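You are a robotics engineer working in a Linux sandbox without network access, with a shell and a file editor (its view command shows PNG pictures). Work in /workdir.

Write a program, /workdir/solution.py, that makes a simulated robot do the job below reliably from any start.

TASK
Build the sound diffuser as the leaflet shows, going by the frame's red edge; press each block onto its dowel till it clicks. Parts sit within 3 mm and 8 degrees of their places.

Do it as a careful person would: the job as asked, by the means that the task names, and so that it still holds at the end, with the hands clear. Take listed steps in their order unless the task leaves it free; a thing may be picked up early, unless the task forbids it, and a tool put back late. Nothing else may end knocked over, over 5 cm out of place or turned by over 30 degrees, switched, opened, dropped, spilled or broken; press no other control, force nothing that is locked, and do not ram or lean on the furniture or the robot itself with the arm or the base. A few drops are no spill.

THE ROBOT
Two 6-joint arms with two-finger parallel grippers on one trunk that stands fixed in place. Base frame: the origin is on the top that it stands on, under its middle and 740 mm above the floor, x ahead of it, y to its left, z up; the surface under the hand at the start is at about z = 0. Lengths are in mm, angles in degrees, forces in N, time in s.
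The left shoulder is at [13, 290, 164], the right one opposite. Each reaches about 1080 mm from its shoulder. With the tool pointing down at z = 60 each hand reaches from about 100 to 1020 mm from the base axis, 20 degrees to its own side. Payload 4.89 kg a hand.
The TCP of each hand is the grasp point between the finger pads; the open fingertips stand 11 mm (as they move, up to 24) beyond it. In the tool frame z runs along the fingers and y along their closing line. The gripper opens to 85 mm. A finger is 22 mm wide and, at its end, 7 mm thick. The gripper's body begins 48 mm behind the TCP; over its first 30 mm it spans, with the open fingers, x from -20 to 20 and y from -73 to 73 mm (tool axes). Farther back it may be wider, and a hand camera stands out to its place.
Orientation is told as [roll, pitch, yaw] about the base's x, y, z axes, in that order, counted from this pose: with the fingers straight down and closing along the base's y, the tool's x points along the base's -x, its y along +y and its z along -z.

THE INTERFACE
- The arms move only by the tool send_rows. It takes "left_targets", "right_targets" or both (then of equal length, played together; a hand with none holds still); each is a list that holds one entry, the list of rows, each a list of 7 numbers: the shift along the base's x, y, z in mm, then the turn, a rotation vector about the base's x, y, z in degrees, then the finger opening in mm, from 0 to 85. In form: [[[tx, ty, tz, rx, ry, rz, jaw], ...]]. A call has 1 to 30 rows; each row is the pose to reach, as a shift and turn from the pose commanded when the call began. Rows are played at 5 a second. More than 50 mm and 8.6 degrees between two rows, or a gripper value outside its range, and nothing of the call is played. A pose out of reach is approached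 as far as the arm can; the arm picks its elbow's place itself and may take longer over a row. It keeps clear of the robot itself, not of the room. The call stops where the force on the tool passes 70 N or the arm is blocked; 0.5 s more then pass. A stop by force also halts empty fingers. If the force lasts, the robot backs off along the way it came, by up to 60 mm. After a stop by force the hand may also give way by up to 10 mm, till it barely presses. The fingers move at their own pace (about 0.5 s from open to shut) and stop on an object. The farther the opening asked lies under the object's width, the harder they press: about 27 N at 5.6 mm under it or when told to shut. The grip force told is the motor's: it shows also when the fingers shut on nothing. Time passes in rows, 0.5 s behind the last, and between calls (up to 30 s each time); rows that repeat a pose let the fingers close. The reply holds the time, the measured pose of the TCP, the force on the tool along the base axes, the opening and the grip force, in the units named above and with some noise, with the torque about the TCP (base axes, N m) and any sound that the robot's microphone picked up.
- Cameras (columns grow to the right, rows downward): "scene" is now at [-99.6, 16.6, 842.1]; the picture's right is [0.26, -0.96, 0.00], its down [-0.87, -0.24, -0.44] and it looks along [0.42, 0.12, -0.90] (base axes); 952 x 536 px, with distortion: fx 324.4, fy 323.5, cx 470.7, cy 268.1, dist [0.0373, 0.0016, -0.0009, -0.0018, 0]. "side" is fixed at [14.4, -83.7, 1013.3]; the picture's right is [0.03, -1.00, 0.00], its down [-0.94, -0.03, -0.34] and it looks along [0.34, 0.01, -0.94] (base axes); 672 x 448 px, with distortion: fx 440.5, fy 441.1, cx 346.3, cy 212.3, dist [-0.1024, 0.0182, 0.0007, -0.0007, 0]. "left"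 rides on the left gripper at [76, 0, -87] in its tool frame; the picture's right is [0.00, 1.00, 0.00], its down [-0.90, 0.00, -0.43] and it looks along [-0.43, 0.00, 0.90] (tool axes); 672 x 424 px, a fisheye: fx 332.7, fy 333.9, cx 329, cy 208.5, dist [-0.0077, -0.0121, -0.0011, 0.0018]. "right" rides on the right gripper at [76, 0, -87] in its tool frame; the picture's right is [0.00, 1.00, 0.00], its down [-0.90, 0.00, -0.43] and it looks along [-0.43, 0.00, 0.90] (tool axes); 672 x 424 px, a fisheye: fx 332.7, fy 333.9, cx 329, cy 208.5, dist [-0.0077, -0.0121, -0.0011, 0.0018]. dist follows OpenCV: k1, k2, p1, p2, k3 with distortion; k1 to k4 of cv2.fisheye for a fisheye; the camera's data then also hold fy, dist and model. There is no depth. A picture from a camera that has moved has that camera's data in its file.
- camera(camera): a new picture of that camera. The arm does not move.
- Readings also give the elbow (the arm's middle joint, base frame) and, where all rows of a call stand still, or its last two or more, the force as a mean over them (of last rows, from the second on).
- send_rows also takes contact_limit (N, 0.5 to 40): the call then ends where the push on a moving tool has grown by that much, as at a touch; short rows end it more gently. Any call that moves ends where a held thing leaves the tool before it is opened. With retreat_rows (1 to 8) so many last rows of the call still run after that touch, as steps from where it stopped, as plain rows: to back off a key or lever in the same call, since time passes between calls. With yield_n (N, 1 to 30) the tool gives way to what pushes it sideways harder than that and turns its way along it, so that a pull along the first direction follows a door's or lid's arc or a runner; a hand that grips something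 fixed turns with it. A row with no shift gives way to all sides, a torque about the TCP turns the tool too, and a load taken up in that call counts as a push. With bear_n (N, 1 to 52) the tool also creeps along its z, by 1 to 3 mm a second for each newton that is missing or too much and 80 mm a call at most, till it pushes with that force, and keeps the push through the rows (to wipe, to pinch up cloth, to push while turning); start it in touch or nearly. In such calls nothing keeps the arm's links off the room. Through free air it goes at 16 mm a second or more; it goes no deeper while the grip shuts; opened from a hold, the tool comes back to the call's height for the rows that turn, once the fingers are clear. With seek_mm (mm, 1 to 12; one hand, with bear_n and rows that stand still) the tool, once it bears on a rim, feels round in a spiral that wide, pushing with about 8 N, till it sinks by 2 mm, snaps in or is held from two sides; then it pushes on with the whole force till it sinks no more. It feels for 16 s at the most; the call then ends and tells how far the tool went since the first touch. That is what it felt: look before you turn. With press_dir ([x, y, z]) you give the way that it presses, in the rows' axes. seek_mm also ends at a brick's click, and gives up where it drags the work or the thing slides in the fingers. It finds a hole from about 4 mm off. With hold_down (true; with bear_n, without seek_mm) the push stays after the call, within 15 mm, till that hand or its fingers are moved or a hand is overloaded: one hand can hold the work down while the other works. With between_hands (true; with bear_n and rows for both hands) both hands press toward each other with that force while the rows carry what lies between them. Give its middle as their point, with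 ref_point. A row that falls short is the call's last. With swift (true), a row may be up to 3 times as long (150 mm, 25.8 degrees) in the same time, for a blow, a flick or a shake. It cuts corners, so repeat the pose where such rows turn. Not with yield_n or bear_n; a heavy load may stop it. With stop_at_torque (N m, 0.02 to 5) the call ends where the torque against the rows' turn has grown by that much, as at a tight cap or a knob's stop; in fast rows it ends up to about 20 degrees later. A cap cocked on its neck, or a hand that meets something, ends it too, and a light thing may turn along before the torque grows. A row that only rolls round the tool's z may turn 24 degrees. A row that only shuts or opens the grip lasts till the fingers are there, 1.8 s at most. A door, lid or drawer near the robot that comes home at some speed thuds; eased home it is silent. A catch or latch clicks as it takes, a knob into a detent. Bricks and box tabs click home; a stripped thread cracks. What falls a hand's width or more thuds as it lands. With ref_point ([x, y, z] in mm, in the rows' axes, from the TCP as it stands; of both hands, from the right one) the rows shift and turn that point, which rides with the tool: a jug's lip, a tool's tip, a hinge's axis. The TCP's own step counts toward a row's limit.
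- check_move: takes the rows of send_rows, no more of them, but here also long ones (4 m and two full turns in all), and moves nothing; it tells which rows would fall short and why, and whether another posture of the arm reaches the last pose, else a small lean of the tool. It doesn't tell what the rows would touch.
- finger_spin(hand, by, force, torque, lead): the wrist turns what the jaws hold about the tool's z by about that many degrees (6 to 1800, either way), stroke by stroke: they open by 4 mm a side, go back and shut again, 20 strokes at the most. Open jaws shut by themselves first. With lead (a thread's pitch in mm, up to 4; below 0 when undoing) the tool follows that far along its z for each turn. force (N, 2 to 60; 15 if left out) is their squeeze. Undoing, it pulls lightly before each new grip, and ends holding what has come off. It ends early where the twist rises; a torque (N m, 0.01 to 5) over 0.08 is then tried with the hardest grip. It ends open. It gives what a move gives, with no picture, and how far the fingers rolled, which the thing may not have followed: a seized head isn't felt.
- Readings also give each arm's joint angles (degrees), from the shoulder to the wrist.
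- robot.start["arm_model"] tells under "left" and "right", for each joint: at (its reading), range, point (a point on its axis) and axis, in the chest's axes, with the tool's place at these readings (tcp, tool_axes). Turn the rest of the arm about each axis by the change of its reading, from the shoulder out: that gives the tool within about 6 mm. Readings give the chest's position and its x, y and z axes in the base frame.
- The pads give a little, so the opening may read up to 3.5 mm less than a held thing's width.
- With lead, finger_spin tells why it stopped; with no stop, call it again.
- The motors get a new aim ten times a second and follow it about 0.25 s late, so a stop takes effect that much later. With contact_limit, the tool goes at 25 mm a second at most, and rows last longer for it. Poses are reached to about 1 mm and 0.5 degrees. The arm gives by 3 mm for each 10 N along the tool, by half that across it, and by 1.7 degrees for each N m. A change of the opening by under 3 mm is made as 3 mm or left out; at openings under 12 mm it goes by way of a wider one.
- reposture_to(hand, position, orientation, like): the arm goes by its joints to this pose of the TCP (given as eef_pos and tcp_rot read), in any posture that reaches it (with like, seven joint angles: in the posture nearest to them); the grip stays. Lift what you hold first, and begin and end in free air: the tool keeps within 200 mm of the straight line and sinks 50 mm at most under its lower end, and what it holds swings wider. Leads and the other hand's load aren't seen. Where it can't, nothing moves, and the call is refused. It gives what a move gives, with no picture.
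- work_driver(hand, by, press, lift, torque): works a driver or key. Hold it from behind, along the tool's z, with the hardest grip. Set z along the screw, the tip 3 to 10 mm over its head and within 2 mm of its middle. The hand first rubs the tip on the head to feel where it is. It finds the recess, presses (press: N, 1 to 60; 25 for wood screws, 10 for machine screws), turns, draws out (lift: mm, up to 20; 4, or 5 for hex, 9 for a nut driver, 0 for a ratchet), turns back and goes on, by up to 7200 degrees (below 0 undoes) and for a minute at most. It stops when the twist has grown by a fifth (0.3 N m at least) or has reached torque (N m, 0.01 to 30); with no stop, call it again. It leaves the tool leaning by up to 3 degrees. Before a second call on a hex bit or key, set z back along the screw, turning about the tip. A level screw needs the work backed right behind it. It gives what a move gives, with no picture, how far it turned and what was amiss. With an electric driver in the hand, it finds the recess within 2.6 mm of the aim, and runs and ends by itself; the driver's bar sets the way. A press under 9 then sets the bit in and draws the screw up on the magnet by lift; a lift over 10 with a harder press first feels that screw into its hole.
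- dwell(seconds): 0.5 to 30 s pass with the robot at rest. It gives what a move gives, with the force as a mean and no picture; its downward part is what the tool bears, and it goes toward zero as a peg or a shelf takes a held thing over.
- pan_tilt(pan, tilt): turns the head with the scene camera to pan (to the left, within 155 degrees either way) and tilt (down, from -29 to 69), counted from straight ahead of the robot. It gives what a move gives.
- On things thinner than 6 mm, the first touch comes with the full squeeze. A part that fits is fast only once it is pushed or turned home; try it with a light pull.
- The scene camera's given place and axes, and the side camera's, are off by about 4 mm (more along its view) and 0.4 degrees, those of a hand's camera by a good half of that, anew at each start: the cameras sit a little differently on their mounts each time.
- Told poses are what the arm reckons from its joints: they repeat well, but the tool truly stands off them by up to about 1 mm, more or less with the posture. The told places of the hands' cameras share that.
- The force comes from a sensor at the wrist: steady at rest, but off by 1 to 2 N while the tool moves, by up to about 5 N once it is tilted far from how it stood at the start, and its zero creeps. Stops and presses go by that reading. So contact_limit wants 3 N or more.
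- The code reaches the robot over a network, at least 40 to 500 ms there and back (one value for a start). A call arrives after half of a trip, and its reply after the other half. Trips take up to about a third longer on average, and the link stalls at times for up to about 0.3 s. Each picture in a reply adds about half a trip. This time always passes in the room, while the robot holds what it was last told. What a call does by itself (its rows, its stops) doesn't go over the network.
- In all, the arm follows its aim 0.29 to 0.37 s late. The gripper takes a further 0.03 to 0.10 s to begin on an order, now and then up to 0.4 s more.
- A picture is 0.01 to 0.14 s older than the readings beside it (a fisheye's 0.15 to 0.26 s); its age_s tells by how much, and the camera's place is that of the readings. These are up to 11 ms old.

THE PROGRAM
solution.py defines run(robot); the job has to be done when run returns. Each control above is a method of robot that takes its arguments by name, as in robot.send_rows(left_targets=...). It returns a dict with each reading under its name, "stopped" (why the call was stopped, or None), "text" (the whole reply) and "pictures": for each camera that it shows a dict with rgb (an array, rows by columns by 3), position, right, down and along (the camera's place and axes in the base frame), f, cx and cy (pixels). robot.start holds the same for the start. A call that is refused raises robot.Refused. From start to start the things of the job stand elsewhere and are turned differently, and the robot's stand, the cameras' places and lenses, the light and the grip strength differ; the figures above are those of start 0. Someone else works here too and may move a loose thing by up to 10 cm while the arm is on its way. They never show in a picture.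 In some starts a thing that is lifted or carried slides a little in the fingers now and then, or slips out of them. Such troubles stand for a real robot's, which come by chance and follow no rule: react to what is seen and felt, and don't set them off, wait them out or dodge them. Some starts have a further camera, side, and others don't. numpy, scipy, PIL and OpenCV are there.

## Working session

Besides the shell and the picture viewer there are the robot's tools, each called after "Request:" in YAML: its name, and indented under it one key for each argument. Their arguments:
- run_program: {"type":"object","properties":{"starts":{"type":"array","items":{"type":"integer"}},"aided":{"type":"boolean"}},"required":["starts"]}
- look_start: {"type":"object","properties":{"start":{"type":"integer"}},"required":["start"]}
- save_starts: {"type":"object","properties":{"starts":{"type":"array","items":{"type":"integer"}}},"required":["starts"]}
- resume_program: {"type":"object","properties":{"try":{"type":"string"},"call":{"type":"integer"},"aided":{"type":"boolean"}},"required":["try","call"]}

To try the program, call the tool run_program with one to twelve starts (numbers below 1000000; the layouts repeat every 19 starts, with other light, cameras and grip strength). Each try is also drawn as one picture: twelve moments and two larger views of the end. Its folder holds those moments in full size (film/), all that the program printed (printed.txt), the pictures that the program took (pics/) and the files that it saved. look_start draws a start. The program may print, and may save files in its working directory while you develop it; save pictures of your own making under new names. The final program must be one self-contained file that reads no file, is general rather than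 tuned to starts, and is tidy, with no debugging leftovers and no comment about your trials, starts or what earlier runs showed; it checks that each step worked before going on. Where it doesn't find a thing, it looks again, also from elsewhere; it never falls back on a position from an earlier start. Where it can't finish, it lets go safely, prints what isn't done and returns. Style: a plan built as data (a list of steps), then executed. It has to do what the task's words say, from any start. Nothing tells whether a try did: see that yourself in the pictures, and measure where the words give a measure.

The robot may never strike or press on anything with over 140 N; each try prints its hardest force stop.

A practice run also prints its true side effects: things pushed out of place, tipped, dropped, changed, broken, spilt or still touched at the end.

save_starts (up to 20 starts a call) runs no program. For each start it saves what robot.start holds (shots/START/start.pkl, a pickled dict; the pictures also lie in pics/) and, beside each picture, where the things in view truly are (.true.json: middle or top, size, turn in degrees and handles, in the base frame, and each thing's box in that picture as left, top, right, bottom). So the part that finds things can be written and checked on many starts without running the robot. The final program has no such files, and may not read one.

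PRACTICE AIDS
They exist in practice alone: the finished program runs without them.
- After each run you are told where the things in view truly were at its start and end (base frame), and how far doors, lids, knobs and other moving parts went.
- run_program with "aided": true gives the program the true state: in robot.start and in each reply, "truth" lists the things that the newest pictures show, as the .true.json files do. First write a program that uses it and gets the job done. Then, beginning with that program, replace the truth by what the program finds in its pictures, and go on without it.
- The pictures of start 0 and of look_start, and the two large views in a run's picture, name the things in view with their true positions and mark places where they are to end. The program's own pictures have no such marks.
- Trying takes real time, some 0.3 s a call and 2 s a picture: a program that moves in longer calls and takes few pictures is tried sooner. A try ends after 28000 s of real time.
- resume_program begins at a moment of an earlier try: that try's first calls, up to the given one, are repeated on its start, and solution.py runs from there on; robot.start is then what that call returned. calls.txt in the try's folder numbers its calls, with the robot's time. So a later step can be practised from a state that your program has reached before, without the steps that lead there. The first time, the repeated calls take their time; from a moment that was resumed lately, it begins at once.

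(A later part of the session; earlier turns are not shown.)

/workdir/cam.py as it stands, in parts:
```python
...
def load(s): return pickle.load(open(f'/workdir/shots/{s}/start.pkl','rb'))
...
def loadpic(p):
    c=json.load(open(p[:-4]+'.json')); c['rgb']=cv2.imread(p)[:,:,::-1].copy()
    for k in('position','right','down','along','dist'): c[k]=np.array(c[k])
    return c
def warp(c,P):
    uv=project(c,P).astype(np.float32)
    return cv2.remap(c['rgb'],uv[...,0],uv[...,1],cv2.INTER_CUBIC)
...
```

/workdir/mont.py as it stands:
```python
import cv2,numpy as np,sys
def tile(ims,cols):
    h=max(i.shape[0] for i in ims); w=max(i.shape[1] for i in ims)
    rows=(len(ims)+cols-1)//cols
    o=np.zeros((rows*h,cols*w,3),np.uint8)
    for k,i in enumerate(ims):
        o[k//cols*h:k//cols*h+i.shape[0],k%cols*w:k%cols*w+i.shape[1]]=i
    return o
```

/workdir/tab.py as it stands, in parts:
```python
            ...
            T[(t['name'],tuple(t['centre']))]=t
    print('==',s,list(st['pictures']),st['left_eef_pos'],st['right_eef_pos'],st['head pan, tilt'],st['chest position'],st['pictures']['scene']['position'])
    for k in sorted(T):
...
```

View /workdir/v/a.png

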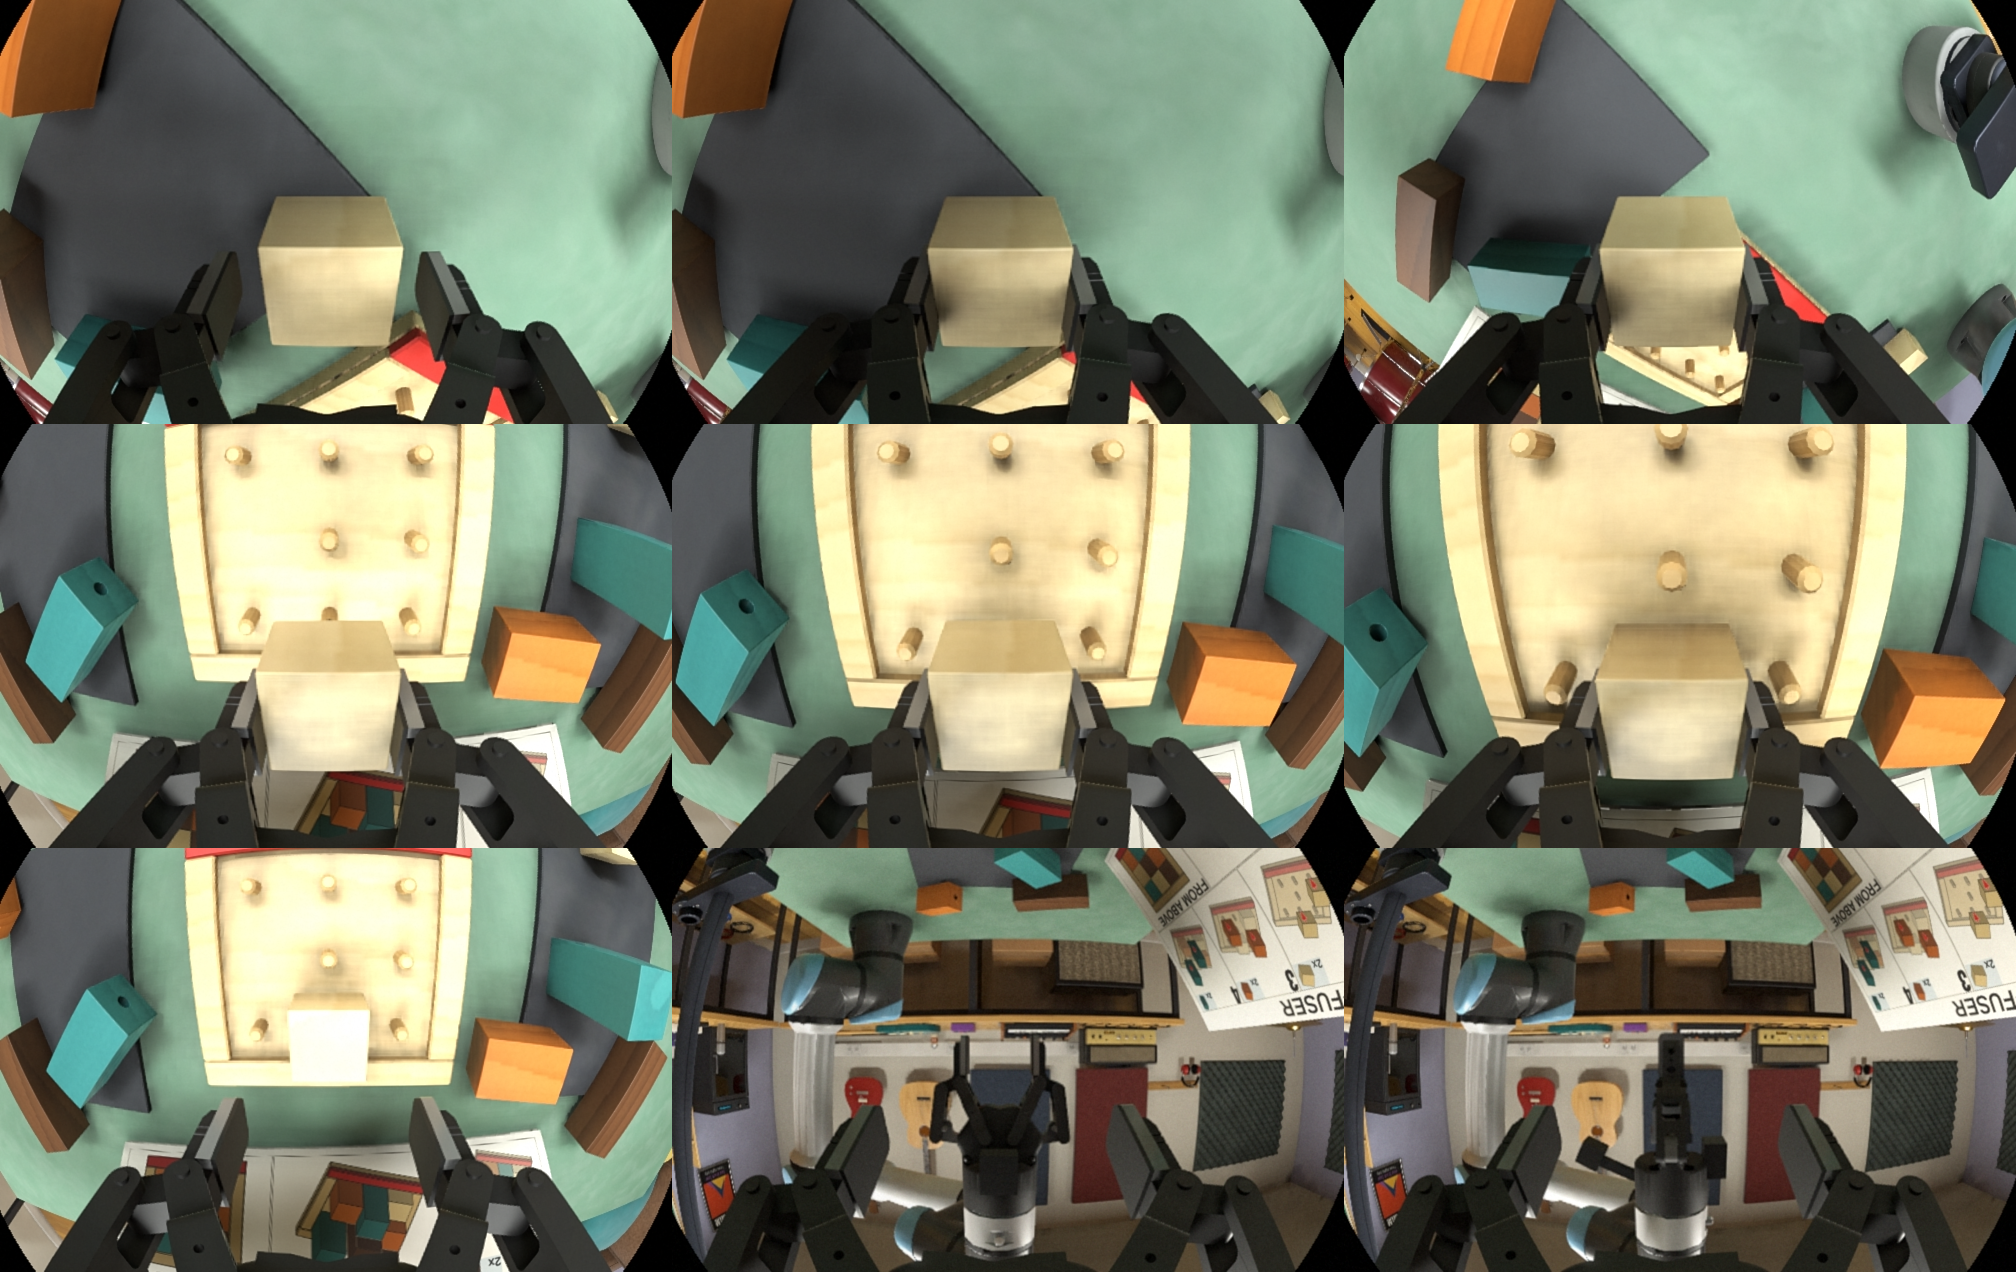

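View /workdir/v/b.png

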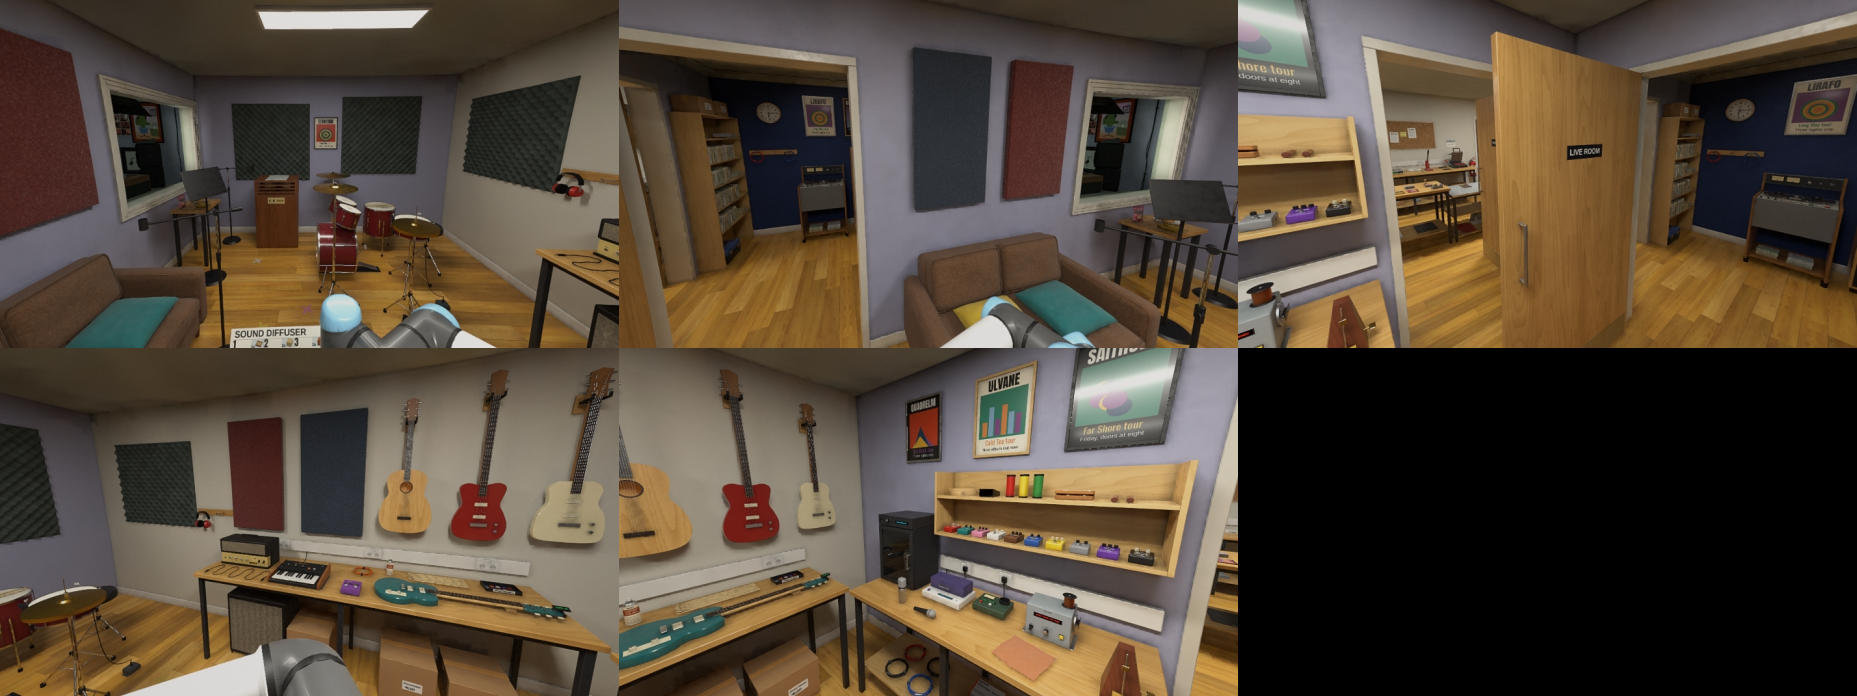

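```bash
cd /workdir; python3 -c "
from mont import *
from cam import *
ims=[]
for f,ax in (('034',np.array([1.,0,0])),('037',np.array([-1.,0,0]))):
    c=loadpic(f'runs/004_start14/pics/{f}_left.png')
    u,w=np.meshgrid(np.arange(-110,110,.25),np.arange(-190,40,.25))
    P=np.array([330,-60,300.])+u[...,None]*ax-w[...,None]*np.array([0,0,1.])
    i=warp(c,P)[:,:,::-1]; i=(255*(i/255.)**.45).astype(np.uint8)
    for a in range(-100,101,20):
        cv2.line(i,((a+110)*4,0),((a+110)*4,919),(0,255,0),1); cv2.putText(i,str(a),((a+110)*4+2,15),0,.5,(0,0,255),1)
    for a in range(-180,41,20):
        cv2.line(i,(0,(a+190)*4),(879,(a+190)*4),(0,255,0),1); cv2.putText(i,str(a),(2,(a+190)*4-2),0,.5,(0,0,255),1)
    ims.append(i); print(c['position'])
cv2.imwrite('v/a.png',np.hstack(ims))"
```

```text
[329.2 260.6 297.5]
[329.1 260.7 297.5]
```

View /workdir/v/a.png

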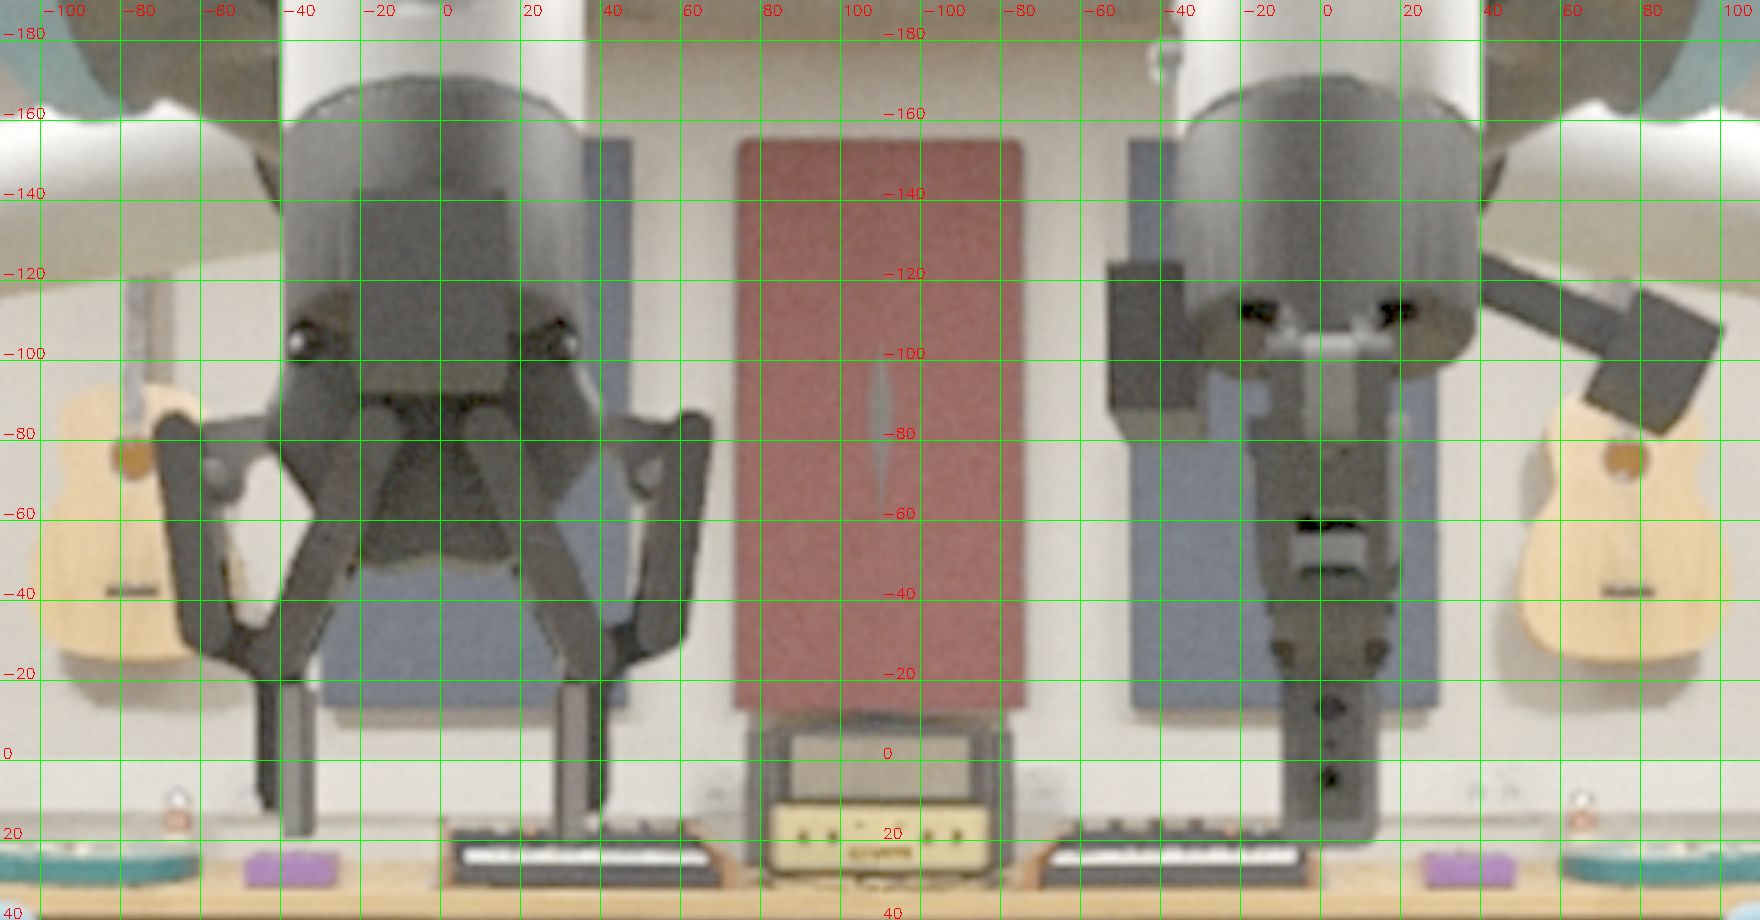

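```bash
mkdir -p /workdir/src; cd /workdir/src; cat > p0_head.py <<'E'
"""Builds the sound diffuser: eight blocks go onto the dowels of a frame, as its leaflet shows.

The hand cameras find the frame, the leaflet and the blocks. A block that does not stand on its
bored end is first stood up on the bare mat. It is then taken by its top, measured in the hand,
set onto its dowel and pressed till it clicks. Lengths are in mm, forces in N, and angles in
degrees. A pose is a 4 x 4 matrix in the base frame.
"""
import itertools
from dataclasses import dataclass, field

import cv2
import numpy as np
from scipy.spatial.transform import Rotation

E
cat > p1_geom.py <<'E'
# ---------------------------------------------------------------- geometry

X, Y, Z = np.eye(3)
TOOL_DOWN = np.diag([-1.0, 1.0, -1.0, 1.0])


def shift(x=0.0, y=0.0, z=0.0):
    pose = np.eye(4)
    pose[:3, 3] = x, y, z
    return pose


def turn(axis, angle=1.0):
    """Rotation by the rotation vector axis * angle."""
    pose = np.eye(4)
    pose[:3, :3] = cv2.Rodrigues(np.radians(np.asarray(axis, float) * angle))[0]
    return pose


def inverse(pose):
    return np.linalg.inv(pose)


def apply(pose, points):
    return np.asarray(points) @ pose[:3, :3].T + pose[:3, 3]


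def unit(vectors):
    return vectors / (np.linalg.norm(vectors, axis=-1, keepdims=True) + 1e-12)


def nudged(pose, step):
    """The pose shifted by step[:3] and turned about its own origin by step[3:], in base axes."""
    moved = turn(step[3:]) @ pose
    moved[:3, 3] = pose[:3, 3] + step[:3]
    return moved


def step_between(start, end):
    """The step for which nudged(start, step) is end."""
    spin = Rotation.from_matrix(end[:3, :3] @ start[:3, :3].T).as_rotvec(degrees=True)
    return np.concatenate([end[:3, 3] - start[:3, 3], spin])


def distance(start, end):
    """Shift and turn between two poses."""
    step = step_between(start, end)
    return np.linalg.norm(step[:3]), np.linalg.norm(step[3:])


def raised(pose, height):
    return shift(z=height) @ pose


def line(start, end, pace=15.0):
    """Poses along the straight way from start (left out) to end."""
    step = step_between(start, end)
    count = int(max(np.linalg.norm(step[:3]) / pace, np.linalg.norm(step[3:]) / 4.0)) + 1
    return [nudged(start, step * k / count) for k in range(1, count + 1)]


def span(xs, ys, zs):
    """A box, as (pose, half sizes), from its ranges along the three axes."""
    ranges = np.array([xs, ys, zs], float)
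    return shift(*ranges.mean(1)), np.abs(ranges[:, 1] - ranges[:, 0]) / 2


def stacked(boxes):
    return np.array([box[0] for box in boxes]), np.array([box[1] for box in boxes])


def point_gaps(points, boxes):
    """Distance of each point (..., 3) from each box: (..., boxes)."""
    poses, halves = boxes
    local = np.einsum("...bi,bij->...bj", points[..., None, :] - poses[:, :3, 3], poses[:, :3, :3])
    return np.linalg.norm(np.maximum(np.abs(local) - halves, 0), axis=-1)


def box_gaps(poses, halves, boxes, reach=30.0):
    """Gap of each box in poses (..., 4, 4) from each of boxes, told up to reach: (..., boxes)."""
    halves = np.broadcast_to(halves, poses.shape[:-2] + (3,))
    rough = point_gaps(poses[..., :3, 3], boxes) - np.linalg.norm(halves, axis=-1)[..., None]
    gaps = np.full(rough.shape, reach)
    near = np.nonzero(rough < reach)
    first, size_a = poses[near[:-1]], halves[near[:-1]]
    second, size_b = boxes[0][near[-1]], boxes[1][near[-1]]
    rot = np.einsum("nki,nkj->nij", first[:, :3, :3], second[:, :3, :3])
    off = np.einsum("nki,nk->ni", first[:, :3, :3], second[:, :3, 3] - first[:, :3, 3])
    mag = np.abs(rot)
    by_a = np.abs(off) - size_a - np.einsum("nij,nj->ni", mag, size_b)
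    by_b = np.abs(np.einsum("nij,ni->nj", rot, off)) - size_b - np.einsum("nij,ni->nj", mag, size_a)
    i, j = [1, 2, 0], [2, 0, 1]
    by_edges = (np.abs(off[:, j, None] * rot[:, i] - off[:, i, None] * rot[:, j])
                - size_a[:, i, None] * mag[:, j] - size_a[:, j, None] * mag[:, i]
                - size_b[:, None, i] * mag[:, :, j] - size_b[:, None, j] * mag[:, :, i])
    sine = np.sqrt(np.maximum(1 - rot ** 2, 1e-4))
    by_edges = np.where(sine > 0.05, by_edges / sine, -np.inf).reshape(-1, 9)
    gaps[near] = np.minimum(np.concatenate([by_a, by_b, by_edges], 1).max(1), reach)
    return gaps


def hidden(eye, points, boxes):
    """Whether one of the boxes lies between the eye and each point."""
    if not boxes:
        return np.zeros(len(points), bool)
    poses, halves = stacked(boxes)
    origin = np.einsum("bi,bij->bj", eye - poses[:, :3, 3], poses[:, :3, :3])
    way = np.einsum("ni,bij->nbj", points - eye, poses[:, :3, :3]) + 1e-9
    low, high = (-halves - origin) / way, (halves - origin) / way
    enter, leave = np.minimum(low, high).max(-1), np.maximum(low, high).min(-1)
    return ((enter < leave) & (enter < 1) & (leave > 0)).any(-1)


E
cat > p2_arm.py <<'E'
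# ---------------------------------------------------------------- the robot's body

UPPER_ARM, FOREARM, WRIST_OFFSET, WRIST_LINK, TOOL_LENGTH = 425.0, 392.2, 134.0, 100.0, 242.0
JOINT_RANGE = np.array([[-100, 160], [-85, 100], [12, 160], [-60, 265], [18, 162], [-170, 170]])
PARKED = np.array([70.0, -22.0, 62.0, 40.0, 90.0, 0.0])
HEAD_POST = span((-130, 75), (-55, 55), (0, 900))


def fingertip(opening):
    """How far the fingertips stand beyond the TCP at this opening."""
    return np.sqrt(57.5 ** 2 - (opening / 2 - 5.7) ** 2) - 33.0


def hand_boxes(opening):
    """Fingers (the first six boxes), body, wrist, camera and cable plug, in the tool frame."""
    half, tip = opening / 2, fingertip(opening)
    boxes = []
    for side in (1, -1):
        boxes += [span((-11, 11), (side * half, side * (half + 7.5)), (tip - 38, tip)),
                  span((-11, 11), (side * half, side * (half + 14)), (tip - 44, tip - 6)),
                  span((-17, 17), (side * (half - 2), side * (half + 34)), (-60, tip - 41))]
    width = max(half + 34, 70)
    return boxes + [span((-20, 20), (-width, width), (-100, -48)),
                    span((-39, 39), (-39, 39), (-200, -96)),
                    span((38, 101), (-17, 17), (-128, -80)),
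                    span((-55, -30), (-18, 18), (-124, -80))]


class Arm:
    """Kinematics of one arm, elbow up. The left arm is the mirror image of the right one."""

    def __init__(self, name, start):
        self.name = name
        self.mirror = np.diag([1.0, 1.0 if name == "right" else -1.0, 1.0, 1.0])
        shoulder = np.add(start["arm_model"][name]["point"][0], start["chest position"])
        self.shoulder = apply(self.mirror, shoulder)

    def links(self, joints):
        """Side direction, elbow, wrist point, wrist direction and tool axes of the unmirrored arm."""
        base, lift, elbow, pitch, roll, spin = np.radians(joints).T[..., None]
        ahead, side = np.cos(base) * X + np.sin(base) * Y, np.cos(base) * Y - np.sin(base) * X

        def along(angle):
            return np.sin(angle) * ahead + np.cos(angle) * Z

        bend = self.shoulder + UPPER_ARM * along(lift)
        wrist = bend + FOREARM * along(lift + elbow)
        link = along(lift + elbow - pitch + np.pi / 2)
        tool_z = np.sin(roll) * along(lift + elbow - pitch + np.pi) + np.cos(roll) * side
        tool_x = -np.cos(spin) * link - np.sin(spin) * np.cross(tool_z, link)
        return side, bend, wrist, link, np.stack([tool_x, np.cross(tool_z, tool_x), tool_z], -1)

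    def poses(self, joints):
        """Tool poses (n, 4, 4) for joint angles (n, 6)."""
        side, _, wrist, link, axes = self.links(joints)
        poses = np.tile(np.eye(4), (len(axes), 1, 1))
        poses[:, :3, :3] = axes
        poses[:, :3, 3] = wrist + WRIST_OFFSET * side + WRIST_LINK * link + TOOL_LENGTH * axes[..., 2]
        return self.mirror @ poses @ self.mirror

    def solve(self, poses):
        """Joint angles (n, 6) for tool poses (n, 4, 4), and whether each is within easy reach."""
        poses = self.mirror @ np.asarray(poses) @ self.mirror
        tool_x, tool_z = poses[:, :3, 0], poses[:, :3, 2]
        centre = poses[:, :3, 3] - TOOL_LENGTH * tool_z - self.shoulder
        radius = np.maximum(np.hypot(centre[:, 0], centre[:, 1]), WRIST_OFFSET)
        base = np.arctan2(centre[:, 1], centre[:, 0]) - np.arcsin(WRIST_OFFSET / radius)
        ahead = np.outer(np.cos(base), X) + np.outer(np.sin(base), Y)
        roll = np.arccos(np.clip((tool_z * np.cross(Z, ahead)).sum(1), -1, 1))
        lean = np.arctan2((tool_z * ahead).sum(1), tool_z[:, 2]) % (2 * np.pi) - np.pi / 2
        link = np.sin(lean)[:, None] * ahead + np.outer(np.cos(lean), Z)
        wrist = centre - WRIST_LINK * link
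        out, up = (wrist * ahead).sum(1), wrist[:, 2]
        cosine = (out ** 2 + up ** 2 - UPPER_ARM ** 2 - FOREARM ** 2) / (2 * UPPER_ARM * FOREARM)
        elbow = np.arccos(np.clip(cosine, -1, 1))
        lift = np.arctan2(out, up) - np.arctan2(FOREARM * np.sin(elbow), UPPER_ARM + FOREARM * np.cos(elbow))
        spin = np.arctan2(-(tool_x * np.cross(tool_z, link)).sum(1), -(tool_x * link).sum(1))
        joints = np.degrees(np.stack([base, lift, elbow, lift + elbow - lean + np.pi / 2, roll, spin], 1))
        within = ((joints > JOINT_RANGE[:, 0]) & (joints < JOINT_RANGE[:, 1])).all(1)
        return joints, within & (radius > WRIST_OFFSET + 45)

    def balls(self, joints):
        """Balls (n, balls, 3) and their radii that cover the arm: its root, forearm and wrist."""
        side, bend, wrist, link, axes = self.links(joints)
        shoulder = np.broadcast_to(self.shoulder, side.shape)
        knee = wrist + WRIST_OFFSET * side
        head = knee + WRIST_LINK * link

        def chain(*rods):
            centres = [start + (end - start) * k for start, end, _, count in rods
                       for k in np.linspace(0, 1, count)]
            radii = [radius for _, _, radius, count in rods for _ in range(count)]
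            return np.stack(centres, 1) * np.diag(self.mirror)[:3], np.array(radii, float)

        return (chain((shoulder - 130 * Z, shoulder + 15 * Z, 72, 4),
                      (shoulder + 75 * side, shoulder + 155 * side, 68, 3),
                      (shoulder + 138 * side, bend + 138 * side, 55, 9)),
                chain((bend + 155 * side, bend, 66, 4), (bend + 7 * side, wrist + 7 * side, 48, 9)),
                chain((wrist - 15 * side, knee, 50, 4), (knee - 20 * link, head, 50, 3),
                      (head - 20 * axes[..., 2], head + 60 * axes[..., 2], 50, 3)))


E
cd /workdir; cat src/p0_head.py src/p1_geom.py src/p2_arm.py > lib.py; python3 -c "
from lib import *
from cam import load
np.set_printoptions(precision=1,suppress=True)
st=load(14)
L,R=Arm('left',st),Arm('right',st)
def P(p,r):
    T=shift(*p); T[:3,:3]=Rotation.from_euler('xyz',r,degrees=True).as_matrix(); return T@TOOL_DOWN
for a,p,r,q in [(L,[280.1,39.3,100.8],[0.1,-34.7,0.1],[57.7,6.4,138.6,165.1,118.9,52.6]),(L,[331.2,260.4,219.8],[0.1,0.1,90.2],[5.2,-28.0,129.4,101.3,89.9,95.4]),(R,[330,-189.4,219.6],[.1,.2,90],[18.4,-20.5,125.3,104.6,90.2,-71.6])]:
    print(a.solve([P(p,r)]),q,distance(a.poses(np.array([q]))[0],P(p,r)))
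print(R.poses(PARKED[None])[0], R.solve(R.poses(PARKED[None])))
"; python3 - <<'E'
import sys; sys.path.insert(0,'/workdir')
from cam import *
from mont import *
c=loadpic('/workdir/runs/004_start14/pics/034_left.png')
x,z=np.meshgrid(np.arange(-200,200,1.),np.arange(700,-20,-1.))
a=warp(c,np.stack([x,x*0,z],-1))[:,:,::-1]; a=(255*(a/255.)**.5).astype(np.uint8)
for k in range(0,400,50): cv2.line(a,(k,0),(k,720),(0,255,0),1)
for k in range(0,720,100): cv2.line(a,(0,k),(400,k),(0,255,0),1)
cv2.imwrite('/workdir/v/a.png',a)
E
```

```text
(array([[ 57.8,   6.4, 138.6, 165.1, 118.9,  52.7]]), array([ True])) [57.7, 6.4, 138.6, 165.1, 118.9, 52.6] (np.float64(0.6463989058882328), np.float64(0.07235124893589227))
(array([[  5.2, -28. , 129.4, 101.3,  89.9,  95.4]]), array([ True])) [5.2, -28.0, 129.4, 101.3, 89.9, 95.4] (np.float64(0.29581359690885956), np.float64(0.01332485262770389))
(array([[ 18.5, -20.6, 125.4, 104.6,  90.2, -71.5]]), array([ True])) [18.4, -20.5, 125.3, 104.6, 90.2, -71.6] (np.float64(0.8652387719732842), np.float64(0.059238231222691076))
[[  -0.3   -0.9   -0.     0.3]
 [  -0.9    0.3    0.  -192.9]
 [  -0.     0.    -1.   616.5]
 [   0.     0.     0.     1. ]] (array([[ 70., -22.,  62.,  40.,  90.,  -0.]]), array([ True]))
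```

View /workdir/v/a.png

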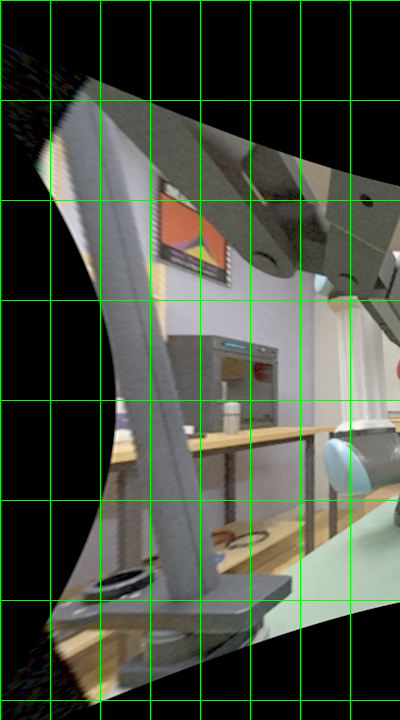

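```bash
cd /workdir/src; sed -i 's/^HEAD_POST = .*/HEAD_POST = [span((-130, 75), (-55, 55), (0, 125)), span((-170, 20), (-30, 30), (125, 900))]/' p2_arm.py
cat > p4_hand.py <<'E'
# ---------------------------------------------------------------- moving a hand

def rows_from(origin, poses, opening):
    return [[*map(float, step_between(origin, pose)), float(opening)] for pose in poses]


def paced(start, path, speed):
    """Picks the poses of a dense path that make rows of at most speed mm, easing in and out."""
    path = [start] + list(path)
    steps = np.array([distance(a, b) for a, b in zip(path, path[1:])])
    along = np.concatenate([[0], np.cumsum(np.maximum(steps[:, 0] / speed, steps[:, 1] / 7.0) + 1e-6)])
    weights = np.array([0.5] + [1.0] * max(int(np.ceil(along[-1] - 1.3)), 0) + [0.55, 0.25])
    poses = []
    for mark in np.cumsum(weights) / weights.sum() * along[-1]:
        k = min(np.searchsorted(along, mark), len(path) - 1)
        part = (mark - along[k - 1]) / (along[k] - along[k - 1])
        poses.append(nudged(path[k - 1], step_between(path[k - 1], path[k]) * part))
    return poses


class Hand:
    """One arm with its gripper and camera. aim is the pose that it was last told."""

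    def __init__(self, robot, name):
        self.robot, self.name = robot, name
        self.arm = Arm(name, robot.start)
        self.reply = robot.start
        self.aim = self.pose
        self.opening = 85.0
        self.mount = np.eye(4)
        self.clicked = False

    @property
    def pose(self):
        pose = shift(*self.reply[f"{self.name}_eef_pos"])
        pose[:3, :3] = Rotation.from_euler("xyz", self.reply[f"{self.name}_tcp_rot"], degrees=True).as_matrix()
        return pose @ TOOL_DOWN

    @property
    def joints(self):
        return np.delete(self.reply[f"{self.name}_joint angles"], 2)

    @property
    def gap(self):
        return self.reply[f"{self.name}_finger_gap"]

    @property
    def force(self):
        return np.array(self.reply[f"{self.name}_contact_force"])

    def send(self, poses, **options):
        """Plays the poses as rows. Tells whether they ran to their end."""
        while poses:
            count = 1
            while count < min(len(poses), 30) and distance(self.aim, poses[count])[1] < 150:
                count += 1
            rows = rows_from(self.aim, poses[:count], self.opening)
            self.reply = self.robot.send_rows(**{f"{self.name}_targets": [rows]}, **options)
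            self.clicked |= any(word in row for row in self.reply["text"].splitlines()
                                if row.startswith("heard") for word in ("snap", "click"))
            if self.reply["stopped"]:
                self.aim = self.pose
                return False
            self.aim, poses = poses[count - 1], poses[count:]
        return True

    def follow(self, path, speed=45.0):
        """Follows a path through free air. Tells whether the hand got to its end."""
        for _ in range(3):
            if not self.send(paced(self.aim, path, speed) + [path[-1]]):
                return False
            off, askew = distance(self.pose, path[-1])
            if off < 1.5 and askew < 1.0:
                return True
            if off > 25 or askew > 8:
                break
            self.aim, path = self.pose, path[-1:]
        self.aim = self.pose
        return False

    def straight(self, goal, speed=30.0):
        return self.follow(line(self.aim, goal), speed)

    def feel(self, goal, limit):
        """Goes slowly toward the goal. Tells whether something was touched on the way."""
        return not self.send(line(self.aim, goal, 5.0), contact_limit=limit)

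    def set_jaw(self, opening):
        self.opening = opening
        self.send([self.aim] * 2)


E
cd ..; cat src/p0_head.py src/p1_geom.py src/p2_arm.py src/p4_hand.py > solution.py; cat >> solution.py <<'E'
def swing(h,q):
    q0=h.arm.solve([h.aim])[0][0]
    n=int(np.abs(q-q0).max()/3)+2
    ok=h.follow(list(h.arm.poses(np.linspace(q0,q,n)[1:])))
    if not ok: print('FAIL',h.name,q,h.reply['stopped'],h.joints)
def run(robot):
    H={n:Hand(robot,n) for n in('left','right')}
    for h in H.values():
        h.straight(shift(-60,0,max(0,400-h.aim[2,3]))@h.aim if 0 else raised(h.aim,max(5,400-h.aim[2,3])))
    swing(H['right'],PARKED)
    for n,y,s in(('left',285,-1),('right',-185,1)):
        h=H[n]
        for x,yy,z,yaw in((400,y,340,0),(300,y,300,-90*s),(290,y,330,0),(300,y,300,90*s),(300,50,250,90*s),(300,50,300,0),(300,50,250,-90*s)):
            q,ok=h.arm.solve([shift(x,yy,z)@turn(Z,yaw)@TOOL_DOWN])
            assert ok[0]
            swing(h,q[0]); robot.camera(camera=n)
        swing(h,PARKED)
    robot.pan_tilt(pan=0,tilt=62); robot.camera(camera='scene')
E
```

```text
(no output)
```

Request:
run_program:
  starts: [0,1,2]

```text
start 0: the program ran to its end; ended at 85 s after 37 calls; force stops 0; side effects: none; picture: runs/005_start0/film.png
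truly, at the start (base frame, mm): diffuser frame middle [325.0, 40.0, 18.0], turned -98.0 degrees; cream diffuser block middle [234.0, 213.0, 28.0], turned -99.0 degrees; cream diffuser block middle [242.0, -132.0, 28.0], turned -95.0 degrees; orange diffuser block middle [233.0, 311.0, 31.0], turned 4.0 degrees; orange diffuser block middle [394.0, -143.0, 31.0], turned 33.0 degrees; teal diffuser block middle [327.0, 212.0, 56.0], turned -87.0 degrees; teal diffuser block middle [319.0, -198.0, 31.0], turned -100.0 degrees; brown diffuser block middle [370.0, 294.0, 31.0], turned 120.0 degrees; brown diffuser block middle [400.0, -218.0, 70.0], turned -94.0 degrees; diffuser leaflet middle [580.0, 55.0, 133.0], turned -89.0 degrees; second block board middle [330.0, -175.0, 4.0], turned -90.0 degrees
truly, at the end (base frame, mm): diffuser frame middle [325.0, 40.0, 18.0], turned -98.0 degrees; cream diffuser block middle [234.0, 213.0, 28.0], turned -99.0 degrees; cream diffuser block middle [242.0, -132.0, 28.0], turned -95.0 degrees; orange diffuser block middle [233.0, 311.0, 31.0], turned 4.0 degrees; orange diffuser block middle [394.0, -143.0, 31.0], turned 33.0 degrees; teal diffuser block middle [327.0, 212.0, 56.0], turned -87.0 degrees; teal diffuser block middle [319.0, -198.0, 31.0], turned -100.0 degrees; brown diffuser block middle [370.0, 294.0, 31.0], turned 120.0 degrees; brown diffuser block middle [400.0, -218.0, 70.0], turned -94.0 degrees

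start 1: the program ran to its end; ended at 90 s after 37 calls; force stops 0; side effects: none; picture: runs/005_start1/film.png
truly, at the start (base frame, mm): diffuser frame middle [304.0, 37.0, 18.0], turned -92.0 degrees; cream diffuser block middle [355.0, 189.0, 27.0], turned -56.0 degrees; cream diffuser block middle [250.0, -100.0, 28.0], turned -10.0 degrees; orange diffuser block middle [251.0, 320.0, 31.0], turned -1.0 degrees; orange diffuser block middle [202.0, -212.0, 31.0], turned 89.0 degrees; teal diffuser block middle [272.0, 245.0, 56.0], turned -94.0 degrees; teal diffuser block middle [352.0, -109.0, 31.0], turned 64.0 degrees; brown diffuser block middle [368.0, 284.0, 31.0], turned 69.0 degrees; brown diffuser block middle [399.0, -183.0, 31.0], turned 0.0 degrees; diffuser leaflet middle [570.0, 40.0, 133.0], turned -90.0 degrees; second block board middle [320.0, -181.0, 4.0], turned -95.0 degrees
truly, at the end (base frame, mm): diffuser frame middle [304.0, 37.0, 18.0], turned -92.0 degrees; cream diffuser block middle [355.0, 189.0, 27.0], turned -56.0 degrees; cream diffuser block middle [250.0, -100.0, 28.0], turned -10.0 degrees; orange diffuser block middle [251.0, 320.0, 31.0], turned -1.0 degrees; orange diffuser block middle [202.0, -212.0, 31.0], turned 89.0 degrees; teal diffuser block middle [272.0, 245.0, 56.0], turned -94.0 degrees; teal diffuser block middle [352.0, -109.0, 31.0], turned 64.0 degrees; brown diffuser block middle [368.0, 284.0, 31.0], turned 69.0 degrees; brown diffuser block middle [399.0, -183.0, 31.0], turned 0.0 degrees

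start 2: the program ran to its end; ended at 77 s after 37 calls; force stops 0; side effects: none; picture: runs/005_start2/film.png
truly, at the start (base frame, mm): diffuser frame middle [222.0, 94.0, 18.0], turned -95.0 degrees; cream diffuser block middle [136.0, 263.0, 26.0], turned 74.0 degrees; cream diffuser block middle [145.0, -71.0, 25.0], turned 85.0 degrees; orange diffuser block middle [231.0, 339.0, 31.0], turned 13.0 degrees; orange diffuser block middle [153.0, -200.0, 31.0], turned -119.0 degrees; teal diffuser block middle [274.0, 255.0, 56.0], turned -89.0 degrees; teal diffuser block middle [263.0, -59.0, 31.0], turned 136.0 degrees; brown diffuser block middle [327.0, 364.0, 31.0], turned 101.0 degrees; brown diffuser block middle [352.0, -157.0, 31.0], turned -175.0 degrees; diffuser leaflet middle [532.0, 107.0, 133.0], turned -90.0 degrees
truly, at the end (base frame, mm): diffuser frame middle [222.0, 94.0, 18.0], turned -95.0 degrees; cream diffuser block middle [136.0, 263.0, 26.0], turned 74.0 degrees; cream diffuser block middle [145.0, -71.0, 25.0], turned 85.0 degrees; orange diffuser block middle [231.0, 339.0, 31.0], turned 13.0 degrees; orange diffuser block middle [153.0, -200.0, 31.0], turned -119.0 degrees; teal diffuser block middle [274.0, 255.0, 56.0], turned -89.0 degrees; teal diffuser block middle [263.0, -59.0, 31.0], turned 136.0 degrees; brown diffuser block middle [327.0, 364.0, 31.0], turned 101.0 degrees; brown diffuser block middle [352.0, -157.0, 31.0], turned -175.0 degrees
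```

```bash
cd /workdir; python3 -c "
from mont import *
import glob
fs=sorted(glob.glob('runs/005_start2/pics/*.png'));fs=[f for f in fs if '/000_' not in f]
cv2.imwrite('v/a.png',tile([cv2.resize(cv2.imread(f),(470,296),interpolation=cv2.INTER_AREA) for f in fs],4))"
```

```text
(no output)
```

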